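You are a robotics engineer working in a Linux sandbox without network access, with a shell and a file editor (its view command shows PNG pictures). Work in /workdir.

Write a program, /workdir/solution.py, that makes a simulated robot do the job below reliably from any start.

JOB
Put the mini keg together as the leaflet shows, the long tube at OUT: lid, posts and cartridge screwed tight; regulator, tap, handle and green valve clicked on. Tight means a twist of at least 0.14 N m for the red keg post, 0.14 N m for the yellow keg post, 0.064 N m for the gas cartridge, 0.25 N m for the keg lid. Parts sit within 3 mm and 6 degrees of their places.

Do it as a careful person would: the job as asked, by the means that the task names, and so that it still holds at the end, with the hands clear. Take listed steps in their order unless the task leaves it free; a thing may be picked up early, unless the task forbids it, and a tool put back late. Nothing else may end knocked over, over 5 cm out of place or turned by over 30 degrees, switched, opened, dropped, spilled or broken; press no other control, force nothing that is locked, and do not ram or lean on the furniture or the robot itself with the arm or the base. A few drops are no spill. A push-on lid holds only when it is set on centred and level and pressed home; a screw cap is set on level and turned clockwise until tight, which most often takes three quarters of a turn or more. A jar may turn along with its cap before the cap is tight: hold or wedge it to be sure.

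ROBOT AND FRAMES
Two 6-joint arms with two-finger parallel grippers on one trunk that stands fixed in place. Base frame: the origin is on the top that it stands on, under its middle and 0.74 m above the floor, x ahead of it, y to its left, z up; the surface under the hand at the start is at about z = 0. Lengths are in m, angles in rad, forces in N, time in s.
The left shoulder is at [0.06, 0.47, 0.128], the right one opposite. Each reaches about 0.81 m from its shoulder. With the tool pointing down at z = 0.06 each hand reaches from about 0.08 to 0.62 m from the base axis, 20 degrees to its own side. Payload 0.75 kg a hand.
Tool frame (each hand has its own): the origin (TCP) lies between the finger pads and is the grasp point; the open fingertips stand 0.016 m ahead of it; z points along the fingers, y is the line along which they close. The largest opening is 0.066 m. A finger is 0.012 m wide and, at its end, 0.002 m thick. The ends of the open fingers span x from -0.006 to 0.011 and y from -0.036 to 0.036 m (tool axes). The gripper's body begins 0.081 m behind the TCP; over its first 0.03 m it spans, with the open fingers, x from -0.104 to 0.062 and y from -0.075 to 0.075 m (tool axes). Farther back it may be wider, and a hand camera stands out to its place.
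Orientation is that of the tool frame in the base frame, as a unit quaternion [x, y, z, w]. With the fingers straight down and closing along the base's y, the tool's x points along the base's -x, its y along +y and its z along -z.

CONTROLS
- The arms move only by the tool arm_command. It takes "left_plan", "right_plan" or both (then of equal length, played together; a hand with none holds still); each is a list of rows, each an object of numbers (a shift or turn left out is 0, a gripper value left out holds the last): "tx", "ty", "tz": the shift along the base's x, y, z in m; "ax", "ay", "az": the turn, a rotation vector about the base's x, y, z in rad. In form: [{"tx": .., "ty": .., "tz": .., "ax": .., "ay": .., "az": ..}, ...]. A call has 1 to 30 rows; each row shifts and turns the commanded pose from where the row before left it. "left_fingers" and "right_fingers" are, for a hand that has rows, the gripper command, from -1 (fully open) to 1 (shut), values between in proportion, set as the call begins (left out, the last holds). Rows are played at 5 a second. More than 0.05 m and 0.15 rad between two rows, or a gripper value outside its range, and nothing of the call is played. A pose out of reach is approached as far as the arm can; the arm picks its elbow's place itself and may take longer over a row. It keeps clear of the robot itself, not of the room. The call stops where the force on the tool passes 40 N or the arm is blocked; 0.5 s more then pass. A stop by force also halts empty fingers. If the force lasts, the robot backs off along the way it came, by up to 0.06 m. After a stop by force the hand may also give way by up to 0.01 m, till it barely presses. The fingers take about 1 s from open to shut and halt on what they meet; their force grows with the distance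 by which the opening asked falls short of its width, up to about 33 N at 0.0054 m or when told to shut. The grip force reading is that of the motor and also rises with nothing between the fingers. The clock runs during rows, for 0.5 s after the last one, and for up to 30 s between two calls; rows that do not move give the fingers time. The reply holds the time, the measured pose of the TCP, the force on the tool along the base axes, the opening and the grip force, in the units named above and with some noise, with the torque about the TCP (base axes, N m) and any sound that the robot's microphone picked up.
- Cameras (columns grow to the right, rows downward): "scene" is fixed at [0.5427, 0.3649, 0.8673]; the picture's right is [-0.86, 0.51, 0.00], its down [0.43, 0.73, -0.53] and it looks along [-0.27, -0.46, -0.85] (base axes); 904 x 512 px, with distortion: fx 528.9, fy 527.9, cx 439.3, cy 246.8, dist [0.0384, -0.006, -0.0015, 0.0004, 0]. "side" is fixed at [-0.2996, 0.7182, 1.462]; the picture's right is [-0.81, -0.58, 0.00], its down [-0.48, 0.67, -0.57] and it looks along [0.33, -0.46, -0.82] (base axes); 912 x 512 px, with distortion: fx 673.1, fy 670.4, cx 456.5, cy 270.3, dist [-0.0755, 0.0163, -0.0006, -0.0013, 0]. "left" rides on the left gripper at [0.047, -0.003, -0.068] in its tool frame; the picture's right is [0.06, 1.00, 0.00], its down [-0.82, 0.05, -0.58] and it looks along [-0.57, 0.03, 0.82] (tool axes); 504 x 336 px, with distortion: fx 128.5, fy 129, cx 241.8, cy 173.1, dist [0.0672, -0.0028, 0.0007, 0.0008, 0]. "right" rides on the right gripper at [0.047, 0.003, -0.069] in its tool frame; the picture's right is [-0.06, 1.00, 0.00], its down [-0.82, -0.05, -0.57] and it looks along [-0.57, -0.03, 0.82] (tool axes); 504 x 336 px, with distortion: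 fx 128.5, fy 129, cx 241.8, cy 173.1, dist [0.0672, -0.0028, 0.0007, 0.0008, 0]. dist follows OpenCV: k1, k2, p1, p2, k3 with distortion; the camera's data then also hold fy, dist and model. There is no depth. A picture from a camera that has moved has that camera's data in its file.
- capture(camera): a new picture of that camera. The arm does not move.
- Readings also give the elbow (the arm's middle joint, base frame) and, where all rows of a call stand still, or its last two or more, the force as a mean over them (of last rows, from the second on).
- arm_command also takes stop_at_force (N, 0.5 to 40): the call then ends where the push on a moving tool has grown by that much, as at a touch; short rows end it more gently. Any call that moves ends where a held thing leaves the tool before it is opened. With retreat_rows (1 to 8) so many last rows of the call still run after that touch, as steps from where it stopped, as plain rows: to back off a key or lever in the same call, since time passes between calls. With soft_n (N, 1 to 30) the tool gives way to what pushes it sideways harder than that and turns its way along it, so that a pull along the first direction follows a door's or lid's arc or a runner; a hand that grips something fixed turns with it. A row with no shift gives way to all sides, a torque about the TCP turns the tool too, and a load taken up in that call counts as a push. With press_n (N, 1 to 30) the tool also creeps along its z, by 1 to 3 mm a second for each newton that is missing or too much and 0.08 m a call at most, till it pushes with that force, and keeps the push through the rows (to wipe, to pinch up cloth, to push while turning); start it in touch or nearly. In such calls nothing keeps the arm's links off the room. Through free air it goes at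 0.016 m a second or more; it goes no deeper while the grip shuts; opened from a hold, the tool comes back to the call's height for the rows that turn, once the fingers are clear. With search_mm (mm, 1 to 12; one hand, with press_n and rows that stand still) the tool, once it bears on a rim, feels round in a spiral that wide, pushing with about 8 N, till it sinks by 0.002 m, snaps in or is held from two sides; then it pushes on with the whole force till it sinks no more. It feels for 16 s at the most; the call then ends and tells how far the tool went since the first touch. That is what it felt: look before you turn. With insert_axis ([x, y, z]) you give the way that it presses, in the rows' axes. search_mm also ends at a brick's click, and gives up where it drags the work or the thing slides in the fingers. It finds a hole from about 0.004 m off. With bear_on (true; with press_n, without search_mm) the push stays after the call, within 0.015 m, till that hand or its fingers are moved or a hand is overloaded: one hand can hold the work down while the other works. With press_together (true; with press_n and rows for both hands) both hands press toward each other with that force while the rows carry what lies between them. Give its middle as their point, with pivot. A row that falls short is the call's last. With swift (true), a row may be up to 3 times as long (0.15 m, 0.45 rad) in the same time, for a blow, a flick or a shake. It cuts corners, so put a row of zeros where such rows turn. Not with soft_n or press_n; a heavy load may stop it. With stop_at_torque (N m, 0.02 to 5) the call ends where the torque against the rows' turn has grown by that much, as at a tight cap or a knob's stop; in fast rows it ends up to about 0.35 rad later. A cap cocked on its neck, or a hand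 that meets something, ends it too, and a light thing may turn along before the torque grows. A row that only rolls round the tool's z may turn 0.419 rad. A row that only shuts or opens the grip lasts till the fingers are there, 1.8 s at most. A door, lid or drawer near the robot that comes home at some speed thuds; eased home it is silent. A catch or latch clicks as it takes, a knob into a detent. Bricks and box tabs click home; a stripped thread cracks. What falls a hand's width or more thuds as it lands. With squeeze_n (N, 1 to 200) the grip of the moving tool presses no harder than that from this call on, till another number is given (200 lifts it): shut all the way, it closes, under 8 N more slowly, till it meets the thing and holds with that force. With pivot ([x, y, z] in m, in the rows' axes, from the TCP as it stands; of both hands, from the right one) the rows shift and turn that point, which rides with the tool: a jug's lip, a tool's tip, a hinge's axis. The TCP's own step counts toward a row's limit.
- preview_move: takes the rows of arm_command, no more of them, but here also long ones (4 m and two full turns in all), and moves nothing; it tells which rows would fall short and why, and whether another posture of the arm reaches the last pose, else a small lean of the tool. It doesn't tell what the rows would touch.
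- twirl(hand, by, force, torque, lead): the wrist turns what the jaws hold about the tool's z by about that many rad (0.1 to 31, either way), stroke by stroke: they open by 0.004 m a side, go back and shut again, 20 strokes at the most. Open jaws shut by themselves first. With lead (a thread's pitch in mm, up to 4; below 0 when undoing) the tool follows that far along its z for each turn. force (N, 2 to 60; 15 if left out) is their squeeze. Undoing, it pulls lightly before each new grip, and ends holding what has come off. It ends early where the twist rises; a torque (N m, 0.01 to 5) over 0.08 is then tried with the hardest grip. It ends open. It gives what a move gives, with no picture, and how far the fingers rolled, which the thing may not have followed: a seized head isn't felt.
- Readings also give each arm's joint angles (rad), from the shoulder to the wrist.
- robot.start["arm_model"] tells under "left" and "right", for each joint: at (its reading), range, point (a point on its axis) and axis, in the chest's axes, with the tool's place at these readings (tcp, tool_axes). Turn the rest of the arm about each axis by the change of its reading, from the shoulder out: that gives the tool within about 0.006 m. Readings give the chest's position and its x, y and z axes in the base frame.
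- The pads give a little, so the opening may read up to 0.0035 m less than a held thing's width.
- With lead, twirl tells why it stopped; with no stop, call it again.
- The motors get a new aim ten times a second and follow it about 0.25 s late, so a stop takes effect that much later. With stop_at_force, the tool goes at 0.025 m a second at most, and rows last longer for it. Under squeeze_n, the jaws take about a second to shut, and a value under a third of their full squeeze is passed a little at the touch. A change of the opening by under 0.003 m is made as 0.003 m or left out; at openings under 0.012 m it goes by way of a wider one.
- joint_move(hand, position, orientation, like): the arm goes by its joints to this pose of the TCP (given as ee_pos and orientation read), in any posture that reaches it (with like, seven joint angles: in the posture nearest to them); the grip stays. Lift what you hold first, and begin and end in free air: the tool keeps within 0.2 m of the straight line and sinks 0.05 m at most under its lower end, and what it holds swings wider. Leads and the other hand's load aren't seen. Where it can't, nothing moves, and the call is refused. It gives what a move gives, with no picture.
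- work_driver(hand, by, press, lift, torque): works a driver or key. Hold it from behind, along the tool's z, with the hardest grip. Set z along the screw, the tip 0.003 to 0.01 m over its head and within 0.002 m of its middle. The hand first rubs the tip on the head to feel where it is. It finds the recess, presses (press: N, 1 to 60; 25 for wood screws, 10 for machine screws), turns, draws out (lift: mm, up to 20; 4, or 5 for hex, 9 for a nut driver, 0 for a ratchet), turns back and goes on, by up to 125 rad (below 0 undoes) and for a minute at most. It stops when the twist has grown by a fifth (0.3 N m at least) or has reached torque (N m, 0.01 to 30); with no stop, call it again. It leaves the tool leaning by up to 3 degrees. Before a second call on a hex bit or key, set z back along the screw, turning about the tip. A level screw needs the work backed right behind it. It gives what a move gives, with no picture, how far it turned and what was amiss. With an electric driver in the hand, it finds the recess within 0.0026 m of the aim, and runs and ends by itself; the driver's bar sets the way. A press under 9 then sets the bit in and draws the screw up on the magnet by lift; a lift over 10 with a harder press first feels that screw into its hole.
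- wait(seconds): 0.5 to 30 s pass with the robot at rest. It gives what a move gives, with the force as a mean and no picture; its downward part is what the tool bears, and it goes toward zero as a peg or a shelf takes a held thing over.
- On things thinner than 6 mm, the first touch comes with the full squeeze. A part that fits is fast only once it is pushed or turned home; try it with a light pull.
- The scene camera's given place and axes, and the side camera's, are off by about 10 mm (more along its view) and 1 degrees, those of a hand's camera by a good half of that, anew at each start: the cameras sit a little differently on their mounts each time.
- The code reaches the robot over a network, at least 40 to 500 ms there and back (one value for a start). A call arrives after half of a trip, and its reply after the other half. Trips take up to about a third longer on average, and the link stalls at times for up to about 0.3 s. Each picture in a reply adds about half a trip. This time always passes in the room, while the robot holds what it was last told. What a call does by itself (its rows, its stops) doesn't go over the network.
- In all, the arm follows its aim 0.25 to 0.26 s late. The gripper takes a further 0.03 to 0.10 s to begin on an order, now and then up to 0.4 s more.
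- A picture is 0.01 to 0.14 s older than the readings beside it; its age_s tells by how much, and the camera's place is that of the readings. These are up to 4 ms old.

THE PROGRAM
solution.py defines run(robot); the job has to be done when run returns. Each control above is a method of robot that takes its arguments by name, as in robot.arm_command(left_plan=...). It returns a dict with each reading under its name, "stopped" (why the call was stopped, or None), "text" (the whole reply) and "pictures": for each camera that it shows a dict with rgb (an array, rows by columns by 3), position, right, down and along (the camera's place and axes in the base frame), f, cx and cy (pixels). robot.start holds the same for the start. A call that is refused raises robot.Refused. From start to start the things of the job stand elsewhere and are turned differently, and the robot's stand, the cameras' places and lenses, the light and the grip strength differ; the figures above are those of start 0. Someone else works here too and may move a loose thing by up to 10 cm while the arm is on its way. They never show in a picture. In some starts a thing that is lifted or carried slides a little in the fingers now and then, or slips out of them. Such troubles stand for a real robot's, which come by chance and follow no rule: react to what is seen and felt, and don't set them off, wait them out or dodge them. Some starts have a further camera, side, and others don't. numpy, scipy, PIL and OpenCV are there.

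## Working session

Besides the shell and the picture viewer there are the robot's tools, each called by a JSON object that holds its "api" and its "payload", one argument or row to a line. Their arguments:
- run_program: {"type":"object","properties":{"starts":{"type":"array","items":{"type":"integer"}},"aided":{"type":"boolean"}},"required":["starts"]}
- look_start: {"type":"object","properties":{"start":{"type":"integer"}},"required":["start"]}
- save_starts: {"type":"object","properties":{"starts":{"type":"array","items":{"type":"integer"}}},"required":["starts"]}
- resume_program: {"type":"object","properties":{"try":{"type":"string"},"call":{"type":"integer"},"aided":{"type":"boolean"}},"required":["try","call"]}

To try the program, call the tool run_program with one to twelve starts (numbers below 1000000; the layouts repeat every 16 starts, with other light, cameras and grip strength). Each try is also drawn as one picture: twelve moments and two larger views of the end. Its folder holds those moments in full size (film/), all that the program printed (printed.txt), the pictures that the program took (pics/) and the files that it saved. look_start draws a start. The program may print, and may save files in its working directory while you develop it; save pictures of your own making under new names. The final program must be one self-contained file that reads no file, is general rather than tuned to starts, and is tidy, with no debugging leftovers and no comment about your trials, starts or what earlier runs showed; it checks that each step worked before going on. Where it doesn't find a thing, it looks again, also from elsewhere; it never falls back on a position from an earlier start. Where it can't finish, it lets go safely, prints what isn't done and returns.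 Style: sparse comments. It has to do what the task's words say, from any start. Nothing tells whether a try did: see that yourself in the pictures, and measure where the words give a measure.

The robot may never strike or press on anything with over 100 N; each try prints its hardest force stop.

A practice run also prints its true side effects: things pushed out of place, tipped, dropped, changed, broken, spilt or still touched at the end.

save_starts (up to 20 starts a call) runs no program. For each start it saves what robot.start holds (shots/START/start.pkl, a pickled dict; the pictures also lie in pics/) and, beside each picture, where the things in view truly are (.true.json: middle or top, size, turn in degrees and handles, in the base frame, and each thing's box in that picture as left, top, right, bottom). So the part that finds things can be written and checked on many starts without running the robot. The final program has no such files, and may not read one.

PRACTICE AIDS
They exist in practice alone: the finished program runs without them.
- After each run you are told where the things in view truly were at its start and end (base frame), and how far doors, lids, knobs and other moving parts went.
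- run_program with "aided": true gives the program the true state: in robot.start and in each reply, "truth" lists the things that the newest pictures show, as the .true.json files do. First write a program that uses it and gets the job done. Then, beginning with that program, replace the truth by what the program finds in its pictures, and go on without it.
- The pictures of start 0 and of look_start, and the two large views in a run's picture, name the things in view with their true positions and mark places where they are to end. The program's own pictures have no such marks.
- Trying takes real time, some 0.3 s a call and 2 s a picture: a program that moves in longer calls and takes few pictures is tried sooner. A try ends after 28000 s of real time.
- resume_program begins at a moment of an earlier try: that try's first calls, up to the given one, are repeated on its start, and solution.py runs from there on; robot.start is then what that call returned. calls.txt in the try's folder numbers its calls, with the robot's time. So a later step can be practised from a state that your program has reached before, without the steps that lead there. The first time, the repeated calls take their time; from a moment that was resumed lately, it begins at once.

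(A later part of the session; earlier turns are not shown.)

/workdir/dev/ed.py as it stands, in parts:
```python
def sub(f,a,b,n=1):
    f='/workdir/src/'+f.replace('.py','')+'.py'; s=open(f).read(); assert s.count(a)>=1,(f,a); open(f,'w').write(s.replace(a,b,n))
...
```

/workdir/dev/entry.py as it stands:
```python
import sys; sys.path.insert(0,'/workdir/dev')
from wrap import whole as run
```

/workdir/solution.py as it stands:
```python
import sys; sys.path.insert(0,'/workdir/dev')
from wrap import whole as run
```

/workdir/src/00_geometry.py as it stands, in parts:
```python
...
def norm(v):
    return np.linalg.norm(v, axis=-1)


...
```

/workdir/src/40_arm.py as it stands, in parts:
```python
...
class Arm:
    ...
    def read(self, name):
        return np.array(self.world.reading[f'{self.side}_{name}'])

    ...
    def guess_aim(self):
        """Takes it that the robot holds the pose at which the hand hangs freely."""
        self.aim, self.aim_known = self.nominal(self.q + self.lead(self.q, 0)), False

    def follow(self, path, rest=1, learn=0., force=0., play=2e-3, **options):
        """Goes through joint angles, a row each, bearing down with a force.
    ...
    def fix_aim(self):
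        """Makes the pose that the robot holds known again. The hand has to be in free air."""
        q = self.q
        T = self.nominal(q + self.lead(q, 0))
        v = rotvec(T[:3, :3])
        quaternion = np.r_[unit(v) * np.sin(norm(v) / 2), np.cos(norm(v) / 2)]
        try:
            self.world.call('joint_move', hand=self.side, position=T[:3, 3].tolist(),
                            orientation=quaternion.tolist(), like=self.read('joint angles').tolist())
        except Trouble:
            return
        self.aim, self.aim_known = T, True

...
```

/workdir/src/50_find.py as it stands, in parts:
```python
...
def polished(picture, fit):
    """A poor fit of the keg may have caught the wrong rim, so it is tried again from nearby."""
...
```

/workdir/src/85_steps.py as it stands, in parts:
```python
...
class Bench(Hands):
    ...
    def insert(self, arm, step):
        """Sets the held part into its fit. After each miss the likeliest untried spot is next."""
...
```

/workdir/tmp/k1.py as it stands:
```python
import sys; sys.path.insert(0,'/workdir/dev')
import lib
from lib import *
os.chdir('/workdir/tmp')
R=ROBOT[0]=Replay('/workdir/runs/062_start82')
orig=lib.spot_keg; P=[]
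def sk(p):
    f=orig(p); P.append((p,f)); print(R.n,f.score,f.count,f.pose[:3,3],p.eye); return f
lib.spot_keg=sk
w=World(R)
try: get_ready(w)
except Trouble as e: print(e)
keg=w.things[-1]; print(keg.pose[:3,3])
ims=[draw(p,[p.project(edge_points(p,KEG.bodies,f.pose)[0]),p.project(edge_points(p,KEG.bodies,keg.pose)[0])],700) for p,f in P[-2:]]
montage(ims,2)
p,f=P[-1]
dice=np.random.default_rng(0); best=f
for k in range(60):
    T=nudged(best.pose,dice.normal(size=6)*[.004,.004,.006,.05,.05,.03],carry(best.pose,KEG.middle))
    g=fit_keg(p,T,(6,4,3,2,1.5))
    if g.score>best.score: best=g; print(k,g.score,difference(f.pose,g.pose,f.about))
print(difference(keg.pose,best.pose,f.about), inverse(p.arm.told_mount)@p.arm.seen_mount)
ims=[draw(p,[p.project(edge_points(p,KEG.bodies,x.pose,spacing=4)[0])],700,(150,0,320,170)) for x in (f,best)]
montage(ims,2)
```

```bash
cd /workdir && python - <<'E'
import sys; sys.path.insert(0,'dev')
from ed import *
sub('40_arm.py','''        q = self.q
        self.follow([q])
        if np.abs(self.q - q).max() > 0.022:
            self.guess_aim()
''','''        before = self.read('ee_pos')
        self.follow([self.q])
        if norm(self.read('ee_pos') - before) > 0.007:
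            self.guess_aim()
''')
E
grep -h SHORT runs/062*/log.txt | cut -c1-80 | awk '{print}' | head -70 | paste - - - ; cat src/30_kinds.py src/55_parts.py src/00_geometry.py
```

```text
 324 SHORT [0.8 1.0 11.0] 13.00	 334 SHORT [3.6 -3.0 13.9] 13.00	 407 SHORT [0.3 1.4 4.0] 13.00
 767 SHORT [1.0 0.1 4.7] 13.00	 916 SHORT [-0.6 1.7 4.3] 13.00	 928 SHORT [-0.8 -0.4 4.0] 13.00
 936 SHORT [0.6 -1.9 4.1] 13.00	1016 SHORT [-3.6 -1.4 1.2] 13.00	1084 SHORT [-1.4 -1.9 -5.1] 13.00
1209 SHORT [-3.6 4.2 0.1] 13.00	 239 SHORT [-1.7 -0.2 -4.7] 13.00	 327 SHORT [1.3 1.7 9.6] 13.00
 383 SHORT [1.7 0.4 7.8] 13.00	 994 SHORT [2.8 -0.9 4.2] 13.00	 324 SHORT [1.2 1.8 7.0] 13.00
 385 SHORT [0.0 -1.2 11.1] 13.00	1053 SHORT [-0.1 0.2 4.1] 13.00	1107 SHORT [4.3 0.1 3.4] 13.00
 319 SHORT [-0.2 1.4 4.3] 13.00	 376 SHORT [1.2 1.5 5.2] 13.00	 941 SHORT [-3.0 -0.8 2.6] 13.00
 991 SHORT [-2.3 1.0 5.3] 13.00	 997 SHORT [-0.6 1.1 5.3] 13.00	1033 SHORT [-1.0 0.6 4.4] 13.00
1037 SHORT [-1.0 0.1 3.9] 13.00	1041 SHORT [-1.9 0.6 3.6] 13.00	 312 SHORT [1.7 2.2 8.6] 13.00
 344 SHORT [1.2 1.1 5.6] 13.00	 351 SHORT [1.5 1.6 3.7] 13.00	 900 SHORT [-2.3 1.5 3.5] 13.00
 904 SHORT [-3.5 -0.3 2.2] 13.00	1041 SHORT [-1.7 0.8 3.8] 13.00	1172 SHORT [1.0 0.1 4.8] 13.00
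1180 SHORT [-0.2 0.9 4.2] 13.00	1240 SHORT [5.0 -1.0 3.6] 13.00	1244 SHORT [13.3 -0.6 6.0] 13.00
1246 SHORT [13.6 -0.6 5.7] 13.00	1248 SHORT [14.4 -0.8 6.1] 13.00	1250 SHORT [14.8 -0.8 5.8] 13.00
1252 SHORT [15.0 -0.6 6.2] 13.00	1254 SHORT [14.0 -0.8 8.2] 13.00	1256 SHORT [12.8 -1.1 10.5] 13.00
1258 SHORT [13.9 -0.9 8.2] 13.00		
# ---------------------------------------------------------------- the things of the job

class Solid:
    """A box, or a cylinder along its z, that the arms keep clear of."""

    def __init__(self, place, half, round=False, bore=-1.):
        self.place, self.half, self.round, self.bore = place, np.array(half), round, bore

    def distance(self, points, T=np.eye(4)):
        P = np.abs(carry(inverse(T @ self.place), points))
        a, b, c = (P[..., k] - self.half[k] for k in range(3))
        if self.round:
            radius = np.hypot(P[..., 0], P[..., 1])
            a, b = radius - self.half[0], self.bore - radius
        outside = np.sqrt(sum(np.maximum(d, 0) ** 2 for d in (a, b, c)))
        return outside + np.minimum(np.maximum(np.maximum(a, b), c), 0)


def drum(radius, z0, z1, place=np.eye(4)):
    half = np.array([radius, radius, (z1 - z0) / 2]) * MM
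    return Solid(place @ shift(z=(z0 + z1) / 2 * MM), half, round=True)


def box(low, high, place=np.eye(4)):
    low, high = np.array(low) * MM, np.array(high) * MM
    return Solid(place @ frame(p=(low + high) / 2), (high - low) / 2)


def rod(start, end, radius, colour, soft=()):
    length = norm(np.subtract(end, start))
    return Lathe([(0, 0), (radius, 0), (radius, length), (0, length)], colour,
                 frame(bend(UP, np.subtract(end, start)), np.array(start) * MM), soft)


def filling(body):
    """Cylinders that fill the outside of a turned body."""
    return [drum(max(a[0], b[0]), a[1], b[1], body.place)
            for a, b in zip(body.v / MM, body.v[1:] / MM) if b[1] > a[1]]


class Kind:
    """The shape of a thing: bodies give its edges, solids its bulk."""

    def __init__(self, name, bodies, solids, middle=(0, 0, 0), rests=(np.eye(4),)):
        self.name, self.bodies, self.solids, self.rests = name, bodies, solids, rests
        self.middle, self.holes, self.holds = np.array(middle) * MM, np.zeros((0, 3)), ()


# A place to hold a part, in mm: aside shifts the hand along its y, deeper along its z.
Grip = collections.namedtuple('Grip', 'height width aside deeper cost', defaults=(0, 0, 0))


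class Part(Kind):
    """A part, upright on z = 0 as it is to sit; lies: (tilt, roll in degrees, likelihood) of its rests."""

    def __init__(self, name, bodies, lies, grips, squeeze=200.):
        self.grips, self.squeeze, self.odds = grips, squeeze, [odds for _, _, odds in lies]
        self.skin = np.vstack([body.corners() for body in bodies])
        self.height, self.foot = self.skin[:, 2].max(), norm(self.skin[self.skin[:, 2] < MM]).max()
        turns = [turn(Y, tilt * DEG) @ turn(Z, roll * DEG) for tilt, roll, _ in lies]
        axis_middle = UP * self.height / 2
        rests = [frame(R, -(R @ axis_middle) * [1, 1, 0] - UP * (self.skin @ R[2]).min()) for R in turns]
        super().__init__(name, bodies, sum(map(filling, bodies), []), axis_middle / MM, rests)
        step = np.sqrt(self.height * np.ptp(self.skin[:, 0])) / 4.5
        self.coats = [(body.colour, *body.surface(step / (1 + (body.colour == 'steel'))))
                      for body in bodies]
        self.round = all(np.array_equal(body.place, np.eye(4)) for body in bodies)
        self.stands = self.height < 4 * self.foot


class Thing:
    taken_from = None

    def __init__(self, kind, pose):
        self.kind, self.pose = kind, pose

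    @property
    def middle(self):
        return carry(self.pose, self.kind.middle)

    def distance(self, points):
        return np.min([s.distance(points, self.pose) for s in self.kind.solids], axis=0)


def obstacle(name, *solids):
    return Thing(Kind(name, [], solids), np.eye(4))


def tube(name, length, shaft_grip):
    """A tube swings when it is held by its flange, unless the fingers reach well down its shaft."""
    profile = [(0, 0), (3.8, 0), (3.8, length - 2), (7, length - 2), (7, length), (3, length), (3, length - 1)]
    bodies = [Lathe(profile[:3], 'mirror', soft=(2,)), Lathe(profile[2:], 'steel', soft=(0, 4))]
    grips = [Grip(shaft_grip, 7.6), Grip(length - 1, 12, deeper=11, cost=length / 60), Grip(length - 1, 14, cost=4)]
    return Part(name, bodies, [(0, 0, 1), (90 - 183 / length, 0, 0.8)], grips)


def post(name, colour):
    profile = [(0, 13), (8.2, 13), (8.2, 0), (12.9, 0), (12.9, 14.2), (8.7, 14.2), (8.7, 32.8), (3, 32.8),
               (3, 20)]
    return Part(name, [Lathe(profile, colour, soft=(1, 8))], [(90, 0, 1), (0, 0, 1), (180, 0, 0.8)],
                [Grip(9, 25.8), Grip(25, 17.4)])


def coupler(colour):
    return Lathe([(0, 17), (9.4, 17), (9.4, 0), (15, 0), (15, 17.5), (12.5, 17.5), (12.5, 31), (0, 31)],
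                 colour, soft=(1,))


def block(name, x, y, z, holes, floor, holds):
    rims = [Lines(ring(r, 8, z) + [along, 0, 0]) for along, r in holes]
    kind = Kind(name, [Block(x, y, z), *rims], [box((-x / 2, -y / 2, 0), (x / 2, y / 2, z))], (0, 0, z))
    kind.holes, kind.holds = np.array([(along, 0, floor) for along, _ in holes]) * MM, holds
    return kind


DECK, PORT_X, PORT_TOP, NECK_TOP, LID_TOP = 114., 58., 124., 126., 132.
LABEL = np.array([47.5, -34., DECK])
PORT = [(7, DECK), (7, PORT_TOP), (4.7, PORT_TOP), (4.7, 90)]
KEG = Kind('keg', [
    Lathe([(0, 0), (87.6, 0), (87.6, 12), (86, 12), (86, 109.6), (82.2, DECK), (18.2, DECK),
           (18.2, NECK_TOP), (16.2, NECK_TOP), (16.2, 60)], soft=(2, 3, 9)),
    *(Lathe(PORT, place=shift(side * PORT_X * MM), soft=(3,)) for side in (-1, 1)),
    *(rectangle(*LABEL * [side, 1, 1], 12.2, 7) for side in (-1, 1))],
    [drum(88, 0, 14), drum(86, 0, DECK), drum(18, 0, NECK_TOP),
     *(drum(7, 0, PORT_TOP, shift(side * PORT_X * MM)) for side in (-1, 1))], (0, 0, DECK))
KEG_BULK = Lathe([(0, 0), (90, 0), (90, DECK), (0, DECK)])

LEAN = frame(turn(Y, 30 * DEG))
LEAFLET = Kind('leaflet', [Sheet(carry(LEAN, np.array([(0, -210, 310), (0, -210, 0), (0, 210, 0), (0, 210, 310)])))],
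               [box((0, -212, 0), (120, 212, 315), LEAN)])

# Another job's battery, leads, jar and leaflet, from between the plugs of its blue lead.
OTHER_KIT = Kind('other kit', [], [
    box((-260, -110, 0), (-194, 8, 39)), box((-240, -132, 0), (-214, 30, 9)), box((-183, -170, 0), (29, 30, 9)),
    box((-260, 45, 0), (300, 300, 140)), box((10, 25, 0), (300, 300, 300))])

GASKET = Part('gasket', [Lathe([(20.2, 0), (27, 0), (27, 6), (20.2, 6), (20.2, 0)], 'orange', soft=(4,))],
              [(0, 0, 1)], [Grip(4.5, 7.6, 23.2), Grip(4.5, 7.6, -23.2)], 15.)
GASKET.solids[0].bore = 20.2 * MM
LID = Part('lid', [Lathe([(19.5, 0), (26.8, 0), (26.8, 14)], 'mirror', soft=(2,)),
                   Lathe([(26.8, 14), (5, 14), (5, 8)], 'steel', soft=(2,))],
           [(0, 0, 1)], [Grip(9, 53.6)])
VALVE = Part('green valve', [Lathe([(0, 0), (4.6, 0), (4.6, 6), (8.7, 6), (8.7, 20.8), (7.5, 22), (0, 22)],
                                   'green', soft=(4, 5))],
             [(90, 0, 1), (0, 0, 0.8), (180, 0, 0.8)], [Grip(16, 17.4)])
TUBES = SHORT_TUBE, LONG_TUBE = tube('short tube', 36, 25), tube('long tube', 106, 84)
POPPET = Part('poppet', [Lathe([(0, 0), (2.5, 0), (2.5, 7.2), (5, 7.2), (5, 19)], 'mirror', soft=(2, 4)),
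                         Lathe([(5, 19), (5, 21.8), (2.6, 23.2), (2.6, 26), (0, 26)], 'steel', soft=(0, 2))],
              [(0, 0, 1), (90, 0, 0.8)], [Grip(17, 10)])
SLENDER = (*TUBES, POPPET)
RED_POST, YELLOW_POST = post('red post', 'red'), post('yellow post', 'yellow')
REGULATOR = Part('regulator', [
    coupler('steel'), Lathe([(9.6, 31), (9.6, 40), (4.8, 40), (4.8, 32), (0, 32)], 'steel', soft=(3,)),
    rod((0, -12, 34), (0, -22, 34), 13.2, 'black')], [(98.5, -7, 1), (98.5, 187, 1), (0, 0, 0.9)],
    [Grip(11, 30), Grip(26, 25), Grip(27, 34.5, -4.75), Grip(27, 34.5, 4.75)])
TAP = Part('tap', [
    coupler('black'), rod((0, 0, 31), (0, 0, 41), 2.8, 'steel', (1,)),
    rod((0, -12, 24), (0, -35.5, 24), 2.7, 'steel', (1, 2)), rod((0, -35.5, 24), (0, -47, 11.5), 2.7, 'steel', (1,))],
    [(98, 14, 1), (98, 166, 1), (0, 0, 0.9)], [Grip(11, 30), Grip(26, 25)])
HANDLE = Part('handle', [Lathe([(0, 9), (4, 9), (4, 0), (9.6, 0), (9.6, 10), (12, 44), (9, 50), (0, 50)],
                               'brown', soft=(1,))], [(87, 0, 1), (0, 0, 0.9)], [Grip(40, 23.6)])
CARTRIDGE = Part('cartridge', [Lathe([(0, 0), (4, 0), (4, 8), (8.9, 18.3), (8.9, 56), (4.8, 64), (0, 64)],
                                     'gold', soft=(2, 3, 4))], [(90, 0, 1)], [Grip(36, 17.8), Grip(50, 17.8)])
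BLOCKS = [block('tube block', 150, 60, 22, [(-54, 4.5), (-18, 4.5), (18, 3.2), (54, 3.2)], 4, TUBES),
          block('cartridge block', 50, 50, 30, [(0, 9.5)], 4, (CARTRIDGE,)),
          block('valve block', 44, 44, 16, [(0, 5)], 10, (VALVE,))]
TUBE_BLOCK, CARTRIDGE_BLOCK, VALVE_BLOCK = BLOCKS
PARTS = [GASKET, LID, VALVE, SHORT_TUBE, LONG_TUBE, POPPET, POPPET, RED_POST, YELLOW_POST, REGULATOR, TAP,
         HANDLE, CARTRIDGE]
# ---------------------------------------------------------------- telling the parts apart

CELL = 0.0025
VIEW_SLACK = (0.4 * MM, 0.003)


def likeness(colour, picture, uv):
    """How well pixels fit a material, from 0 to 1. A mirror shows the wood, but darker."""
    if colour == 'rough':
        return 0.65 * sample(picture.roughness(), uv)
    if colour == 'glint':
        return 1.4 * likeness('steel', picture, uv)
    light, red, yellow = np.moveaxis(sample(picture.tint(), uv), -1, 0)
    warm, hue = red + yellow, red - 0.6 * yellow
    limits = {
        'steel': [(warm, -0.12, -0.35), (np.abs(hue), 0.25, 0.12), (light, -1.1, -0.6)],
        'wood': [(np.abs(warm), 0.4, 0.25), (np.abs(hue), 0.12, 0.06), (light, -0.2, 0)],
        'light': [(light, -0.3, 0.4)],
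        'black': [(light, -0.3, -0.8), (warm, 0.05, -0.2)],
        'mirror': [(light, 0, -0.3), (np.abs(hue), 0.15, 0.08)],
        'green': [(hue, -0.15, -0.4), (red, -0.15, -0.35)],
        'yellow': [(hue, -0.08, -0.25), (red, -0.45, -0.3)],
        'gold': [(hue, -0.03, -0.15), (red, -0.4, -0.25)],
        'blue': [(warm, -0.9, -1.3)],
        'red': [(hue, 0.25, 0.45)],
        'orange': [(red, 0.08, 0.22), (hue, 0.02, 0.08), (hue, 0.55, 0.4)],
        'brown': [(hue, 0.03, 0.08), (hue, 0.35, 0.25), (light, 0.1, -0.2)]}
    return np.prod([ramp(*limit) for limit in limits[colour]], axis=0)


def colour_at(colour, T):
    """Up on the keg, steel parts only stand out by their pattern. Lying, a mirror has a bright back."""
    if colour in ('steel', 'mirror') and T[2, 3] > 0.1:
        return 'rough'
    return 'glint' if colour == 'mirror' and abs(T[2, 2]) < 0.5 else colour


def blockers_of(things):
    return [(thing.kind.bodies, thing.pose) for thing in things if thing.kind.bodies]


def best_views(pictures, point, blockers, count):
    """The nearest pictures that show a point and its surroundings."""
    around = point + ring(0.012, 5)
    showing = [p for p in pictures if p.shows(p.project(around)).sum() > 3]
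    showing.sort(key=lambda p: norm(p.eye - point))
    return list(itertools.islice((p for p in showing if hidden(p.eye, around, blockers).sum() < 2), count))


class Ground:
    """A patch of a level surface, and the pictures' views of it past the keg."""

    def __init__(self, pictures, low, high, level=0., keg=None):
        self.xs, self.ys = (np.arange(a, b, CELL) for a, b in zip(low, high))
        self.pictures, self.level, self.masks = pictures, level, []
        for picture in pictures:
            mask = picture.free.copy()
            if keg:
                uv = picture.project(carry(keg.pose, KEG.bodies[0].corners(24)))
                cv2.fillConvexPoly(mask, cv2.convexHull(uv.round().astype(np.int32)), 0)
            self.masks.append(cv2.erode(mask, np.ones((3, 3), np.uint8), borderValue=0))

    def chart(self, height, colour):
        """The mean over the pictures of the likeness to a colour, at a height above each cell."""
        cells = grid(self.xs, self.ys, [self.level + height]).reshape(len(self.xs), -1, 3)
        total = weights = 0.
        for picture, mask in zip(self.pictures, self.masks):
            uv = picture.project(cells.astype(np.float32))
            weight = sample(mask, uv, cv2.INTER_NEAREST) / (norm(cells - picture.eye) / 0.3) ** 3
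            if colour == 'rough':
                weight = weight * ramp(unit(picture.eye - cells)[..., 2], 0.6, 0.85)
            total, weights = total + weight * likeness(colour, picture, uv), weights + weight
        return total / (weights + 0.15)

    def covers(self, point):
        return self.xs[0] < point[0] < self.xs[-1] and self.ys[0] < point[1] < self.ys[-1]

    def places(self, score, count, apart):
        return [np.array([self.xs[i], self.ys[j], self.level])
                for i, j in peaks(score, count, int(apart / CELL)) if score[i, j] > 0.08]


def colour_score(kind, poses, pictures, blockers, seated=False):
    """For a stack of poses: how well the part's colours show on it, and not around it."""
    sums = np.zeros((4, len(poses)))
    for picture in pictures:
        for colour, points, normals in kind.coats:
            colour = colour if seated else colour_at(colour, poses[0])
            P, N = carry(poses, points), normals @ np.swapaxes(poses[:, :3, :3], 1, 2)
            ray = unit(P - picture.eye)
            facing = np.maximum(-(ray * N).sum(-1), 0) / (4 if colour == 'mirror' else 1)
            seen = ~hidden(picture.eye, P[len(P) // 2], blockers + picture.hands) / norm(picture.eye - P)
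            side = N - ray * (N * ray).sum(-1, keepdims=True)
            around = P + unit(side) * 0.005, (norm(side) > 0.9) * (colour != 'mirror'), 1.8 if colour == 'glint' else 0.6
            for k, (where, weight, worth) in enumerate(((P, facing, 1), around)):
                uv = picture.project(where)
                weight = weight * seen * picture.shows(uv)
                sums[2 * k] += worth * (weight * likeness(colour, picture, uv)).sum(1)
                sums[2 * k + 1] += weight.sum(1)
    return sums[0] / (sums[1] + 1) - sums[2] / (sums[3] + 1)


def levelled(kind, T):
    """The pose T, tilted into the nearest of the ways in which the part rests."""
    up, ups = T[2, :3], np.array([UP] + [rest[2, :3] for rest in kind.rests])
    if kind.round:
        ups[:, :2] = norm(ups[:, :2])[:, None] * unit(up[:2] + 1e-9)
    return T @ frame(bend(ups[(ups @ up).argmax()], up), kind.middle) @ frame(p=-kind.middle)


def fit_resting(kind, T, pictures, blockers, reaches=(3, 2, 1.5), start=None, tilt=0.004):
    doubt = np.array([0.006, 0.006, 0.003, tilt, tilt, 0.2])
    return Fit(pictures, edges_of(kind, blockers), T, kind.middle, doubt, reaches, slack=VIEW_SLACK, start=start)


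def merit(kind, fit, pictures, blockers, seated=False):
    return np.sqrt(max(colour_score(kind, fit.pose[None], pictures, blockers, seated)[0], 0) * fit.score)


def refit(part, pictures, blockers):
    """Sets a part's pose from close pictures; it may be some millimetres off.

    Returns the merit and how well the edges fit."""
    kind, T = part.kind, levelled(part.kind, part.pose)
    moves = frame(p=grid(*[span(6, 1.2)] * 3) * MM)
    fits = [fit_resting(kind, T, pictures, blockers, (4, 3, 2, 1.5))]
    fits += [fit_resting(kind, T, pictures, blockers, (2, 1.5, 1.5), start)
             for start in likeliest(pictures, edges_of(kind, blockers), T, moves)]
    fits.append(fit_resting(kind, part.pose, pictures, blockers, (4, 3, 3, 2, 1.5), tilt=0.25))
    merits = [merit(kind, fit, pictures, blockers) for fit in fits]
    merits[-1] -= 0.1
    best = fits[np.argmax(merits)]
    part.pose = best.pose
    return max(merits), best.score


class Guess(Thing):
    """A part's likeliest pose near a place, for one way of resting."""

    def __init__(self, kind, rest, place, pictures, blockers, odds=1.):
        upright = kind.round and abs(rest[2, 2]) > 0.95
        reach = 0.004 if kind.round else 0.01
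        count = 1 if upright else 96 if kind is LONG_TUBE else 24
        x, y, yaw = grid(span(reach, reach / 2), span(reach, reach / 2), np.arange(count) * 2 * np.pi / count).T
        poses = frame(p=place) @ shift(x, y) @ spin(yaw) @ rest
        views = best_views(pictures, place + UP * carry(rest, kind.skin)[:, 2].max(), blockers, 4)
        self.kind, self.pose, self.score = kind, poses[0], 0.
        if not views:
            return
        colours = colour_score(kind, poses, views[:3], blockers)
        starts = [colours.argmax(), (colours - (np.cos(yaw - yaw[colours.argmax()]) > 0)).argmax()]
        for k in starts[:1 if upright else 2] if colours.max() > 0.15 else ():
            start = poses[k]
            if place[2] > 0.1:
                moves = frame(p=grid(span(6, 1.2), span(6, 1.2), [0]) * MM)
                start = likeliest(views, edges_of(kind, blockers), start, moves, 1)[0]
            fit = fit_resting(kind, start, views, blockers, tilt=0.004 if upright else 0.03)
            score = merit(kind, fit, views, blockers) * (1 - 0.25 / len(views) ** 2) * odds
            if score > self.score:
                self.pose, self.score = fit.pose, score


def guesses_for(kind, ground, known, count):
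    blockers = blockers_of(known)
    holes = [hole for thing in known if kind in thing.kind.holds for hole in carry(thing.pose, thing.kind.holes)]
    found = [Guess(kind, np.eye(4), hole, ground.pictures, blockers) for hole in holes if ground.covers(hole)]
    charts, cells = {}, grid(ground.xs, ground.ys, [ground.level + 0.008]).reshape(len(ground.xs), -1, 3)
    free = np.min([thing.distance(cells) for thing in known], axis=0) > 0
    for rest, odds in zip(kind.rests, kind.odds):
        coats = [(colour_at(colour, shift(z=ground.level) @ rest), points) for colour, points, _ in kind.coats]
        colour, points = max((coat for coat in coats if coat[0] != 'mirror'), key=lambda coat: len(coat[1]))
        P = carry(rest, np.vstack([points for _, points in coats]) if colour == 'rough' else points)
        centre, height = P[:, :2].mean(0), round(np.percentile(P[:, 2], 75) / 0.004) * 0.004
        if (height, colour) not in charts:
            charts[height, colour] = ground.chart(height, colour)
        chart, r = charts[height, colour], norm(P[:, :2] - centre) / CELL
        if kind in SLENDER and abs(rest[2, 2]) < 0.5:
            centre, score = np.zeros(2), streaks(chart, kind.height / CELL)
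        else:
            inner, outer = (r.min(), r.max()) if kind is GASKET else (0, np.percentile(r, 70))
            score = disc_mean(chart, inner, outer) - disc_mean(chart, r.max() + 1, r.max() + 4)
        found += [Guess(kind, shift(*-centre) @ rest, place, ground.pictures, blockers, odds)
                  for place in ground.places(score * free, count + 2 * (colour in ('steel', 'rough', 'glint')), 0.015)]
    return found


def overlap(a, b):
    """Whether two things would lie in each other."""
    core = carry(a.pose, np.linspace(0.15, 0.85, 5)[:, None] * 2 * a.kind.middle)
    return a.kind is not GASKET and b.distance(core).min() < 2 * MM


def find_parts(kinds, ground, known, least=0.3):
    """The best fitting parts, as many of each kind as kinds holds, each in a place of its own."""
    wanted, found = list(kinds), []
    guesses = sum((guesses_for(kind, ground, known, 3 + kinds.count(kind)) for kind in dict.fromkeys(kinds)), [])
    for guess in sorted(guesses, key=lambda guess: -guess.score):
        others = found + [thing for thing in known if not len(thing.kind.holes)]
        if guess.score > least and guess.kind in wanted and not any(
                overlap(guess, other) or other in found and overlap(other, guess) for other in others):
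            wanted.remove(guess.kind)
            found.append(guess)
    return found


def fit_flat(kind, T, pictures, blockers, reaches=(4, 3, 2)):
    doubt = np.array([0.01, 0.01, 0.002, 0.002, 0.002, 0.1])
    return Fit(pictures, edges_of(kind, blockers), T, kind.middle, doubt, reaches, slack=VIEW_SLACK)


def find_block(kind, ground, known):
    """A wooden block, by its top, which is lighter than the table."""
    light = 0.7 * ground.chart(kind.middle[2], 'light')
    wood = ground.chart(kind.middle[2], 'wood')
    slopes, cells = np.clip(np.gradient(light), -0.05, 0.05), grid(span(36, 1), span(36, 1), [0]) * CELL
    yaws, scores = np.arange(0, 180, 3) * DEG, []
    for yaw in yaws:
        top = ramp((np.abs(cells @ turn(Z, yaw)) - kind.solids[0].half)[:, :2].max(1), CELL, -CELL).reshape(73, 73)
        edges = np.gradient(top)
        score = sum(cv2.filter2D(slope, -1, edge) for slope, edge in zip(slopes, edges)) / np.hypot(*edges).sum()
        scores.append(20 * score * cv2.filter2D(wood, -1, top / top.sum()))
    blockers, fits = blockers_of(known), []
    for i, j in peaks(np.max(scores, axis=0), 5, 8):
        T = shift(ground.xs[i], ground.ys[j]) @ spin(yaws[np.argmax([score[i, j] for score in scores])])
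        views = best_views(ground.pictures, carry(T, kind.middle), blockers, 4)
        if views and all(thing.distance(T[:3, 3] + UP * 0.005) > 0.015 for thing in known):
            for fit in (fit_flat(kind, T @ spin(yaw), views, blockers) for yaw in (0, np.pi)):
                fits.append((fit.score + max(score[i, j] for score in scores), fit.pose))
    score, pose = max(fits, key=lambda fit: fit[0], default=(0, None))
    note('block', kind.name, sorted([round(f[0], 2) for f in fits])[::-1])
    return [Thing(kind, pose)] if score > 0.6 else []


def find_other_kit(pictures):
    ground = Ground(pictures, (0.3, 0.2), (0.7, 0.6))
    blue = disc_mean(ground.chart(0.006, 'blue'), 0, 3)
    pair = np.roll(blue, 8, 0) + np.roll(blue, -8, 0) - blue
    return [Thing(OTHER_KIT, frame(p=place)) for place in ground.places(pair - 0.15, 1, 0)]


def find_leaflet(pictures, keg):
    x, y, yaw = grid(np.arange(0.38, 0.64, 0.008), np.arange(-0.26, 0.1, 0.012), span(12, 4) * DEG).T
    poses = shift(x, y) @ spin(yaw)
    face = np.vstack([grid([0], span(200, 50), [12]), grid([0], [-198, 198], [60, 120])]) * MM
    beside = np.vstack([grid([-12], span(200, 50), [0]), grid([-5], [-235, 235], [0, 10])]) * MM
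    score = 0.
    for picture in pictures:
        for points, sign in ((carry(LEAN, face), 1), (beside, -1)):
            uv = picture.project(carry(poses, points))
            white = likeness('steel', picture, uv)
            score = score + sign * ((white - 0.5) * picture.shows(uv)).sum(1)
    T = poses[score.argmax()]
    return fit_flat(LEAFLET, T, pictures, blockers_of([keg]), (8, 5, 3, 2))
"""Puts the mini keg together with two arms, guided by their hand cameras."""
import collections
import functools
import itertools

import cv2
import numpy as np
from scipy.spatial import ConvexHull

MM = 1e-3
DEG = np.pi / 180
UP = np.array([0., 0., 1.])
X, Y, Z = range(3)


class Trouble(Exception):
    """A step didn't work out."""


class BadGrip(Trouble):
    """The held part has to be put down and taken anew."""


# ---------------------------------------------------------------- geometry

def norm(v):
    return np.linalg.norm(v, axis=-1)


def unit(v):
    return np.asarray(v, float) / (norm(v)[..., None] + 1e-12)


def wrap(angle):
    return (angle + np.pi) % (2 * np.pi) - np.pi


def turn(axis, angle):
    R = np.zeros(np.shape(angle) + (3, 3))
    i, j = (axis + 1) % 3, (axis + 2) % 3
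    R[..., axis, axis] = 1
    R[..., i, i] = R[..., j, j] = np.cos(angle)
    R[..., j, i] = np.sin(angle)
    R[..., i, j] = -np.sin(angle)
    return R


def rotation(vector):
    return cv2.Rodrigues(np.array(vector, float))[0]


def rotvec(R):
    sine = np.array([R[2, 1] - R[1, 2], R[0, 2] - R[2, 0], R[1, 0] - R[0, 1]]) / 2
    cosine = (np.trace(R) - 1) / 2
    if cosine < -0.9:
        return cv2.Rodrigues(np.array(R))[0].ravel()
    return unit(sine) * np.arctan2(norm(sine), cosine)


def angle_between(a, b):
    return np.arctan2(norm(np.cross(a, b)), np.sum(np.multiply(a, b), -1))


def frame(R=np.eye(3), p=(0., 0., 0.)):
    T = np.zeros(np.broadcast_shapes(np.shape(R)[:-2], np.shape(p)[:-1]) + (4, 4))
    T[..., :3, :3], T[..., :3, 3], T[..., 3, 3] = R, p, 1
    return T


def shift(x=0., y=0., z=0.):
    return frame(p=np.stack(np.broadcast_arrays(x, y, z), -1))


def spin(angle):
    return frame(turn(Z, angle))


def inverse(T):
    R = np.swapaxes(T[..., :3, :3], -1, -2)
    return frame(R, -(R @ T[..., :3, 3:])[..., 0])


def carry(T, points):
    """Points (n x 3, or a single one) taken through one frame or a stack of frames."""
    if np.ndim(points) == 1:
        return T[..., :3, :3] @ np.asarray(points, float) + T[..., :3, 3]
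    offset = T[:3, 3] if T.ndim == 2 else T[..., None, :3, 3]
    return points @ np.swapaxes(T[..., :3, :3], -1, -2) + offset


def nudged(T, step, about):
    """T shifted by step[:3] and turned by step[3:] about a point, all in the outer axes."""
    R = rotation(step[3:])
    return frame(R, about + step[:3] - R @ about) @ T


def difference(A, B, about):
    """The step for which nudged(A, step, about) is B."""
    D = B @ inverse(A)
    return np.r_[carry(D, about) - about, rotvec(D[:3, :3])]


def ring(radius, count, z=0.):
    a = np.arange(count) * 2 * np.pi / count
    return np.stack([radius * np.cos(a), radius * np.sin(a), np.full(count, z)], 1)


def grid(*axes):
    return np.stack(np.meshgrid(*axes, indexing='ij'), -1).reshape(-1, len(axes))


def span(reach, step):
    return np.arange(-round(reach / step), round(reach / step) + 1) * step


def ramp(value, zero, one):
    return np.clip((value - zero) / (one - zero), 0, 1)


def bend(a, b):
    """The least rotation that takes direction a to direction b."""
    return rotation(unit(np.cross(a, b)) * angle_between(a, b))
```

```bash
cd /workdir && python tmp/k1.py 2>&1 | head -9 | cut -c1-150; cp dev/entry.py solution.py
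```

```text
7 0.659922076623931 374 [ 0.3193 -0.0521 -0.0012] [ 0.2832 -0.1945  0.2781]
9 0.6540050046265332 407 [ 0.3354 -0.0583  0.0004] [ 0.2628 -0.1887  0.2619]
11 0.6582449590448316 387 [ 0.332  -0.0595 -0.0014] [ 0.3016 -0.2382  0.2185]
13 0.580046822220358 368 [ 0.3347 -0.0564  0.0013] [ 0.3005 -0.0849  0.2785]
15 0.555712381992813 367 [ 0.3303 -0.0591 -0.0041] [ 0.3666 -0.0293  0.2778]
31 0.6255725700488209 386 [ 0.3194 -0.0511  0.0014] [0.3605 0.0969 0.2693]
33 0.6042233380977824 386 [ 0.329 -0.053  0.   ] [0.3613 0.0921 0.2712]
Traceback (most recent call last):
  File "/workdir/tmp/k1.py", line 11, in <module>
```

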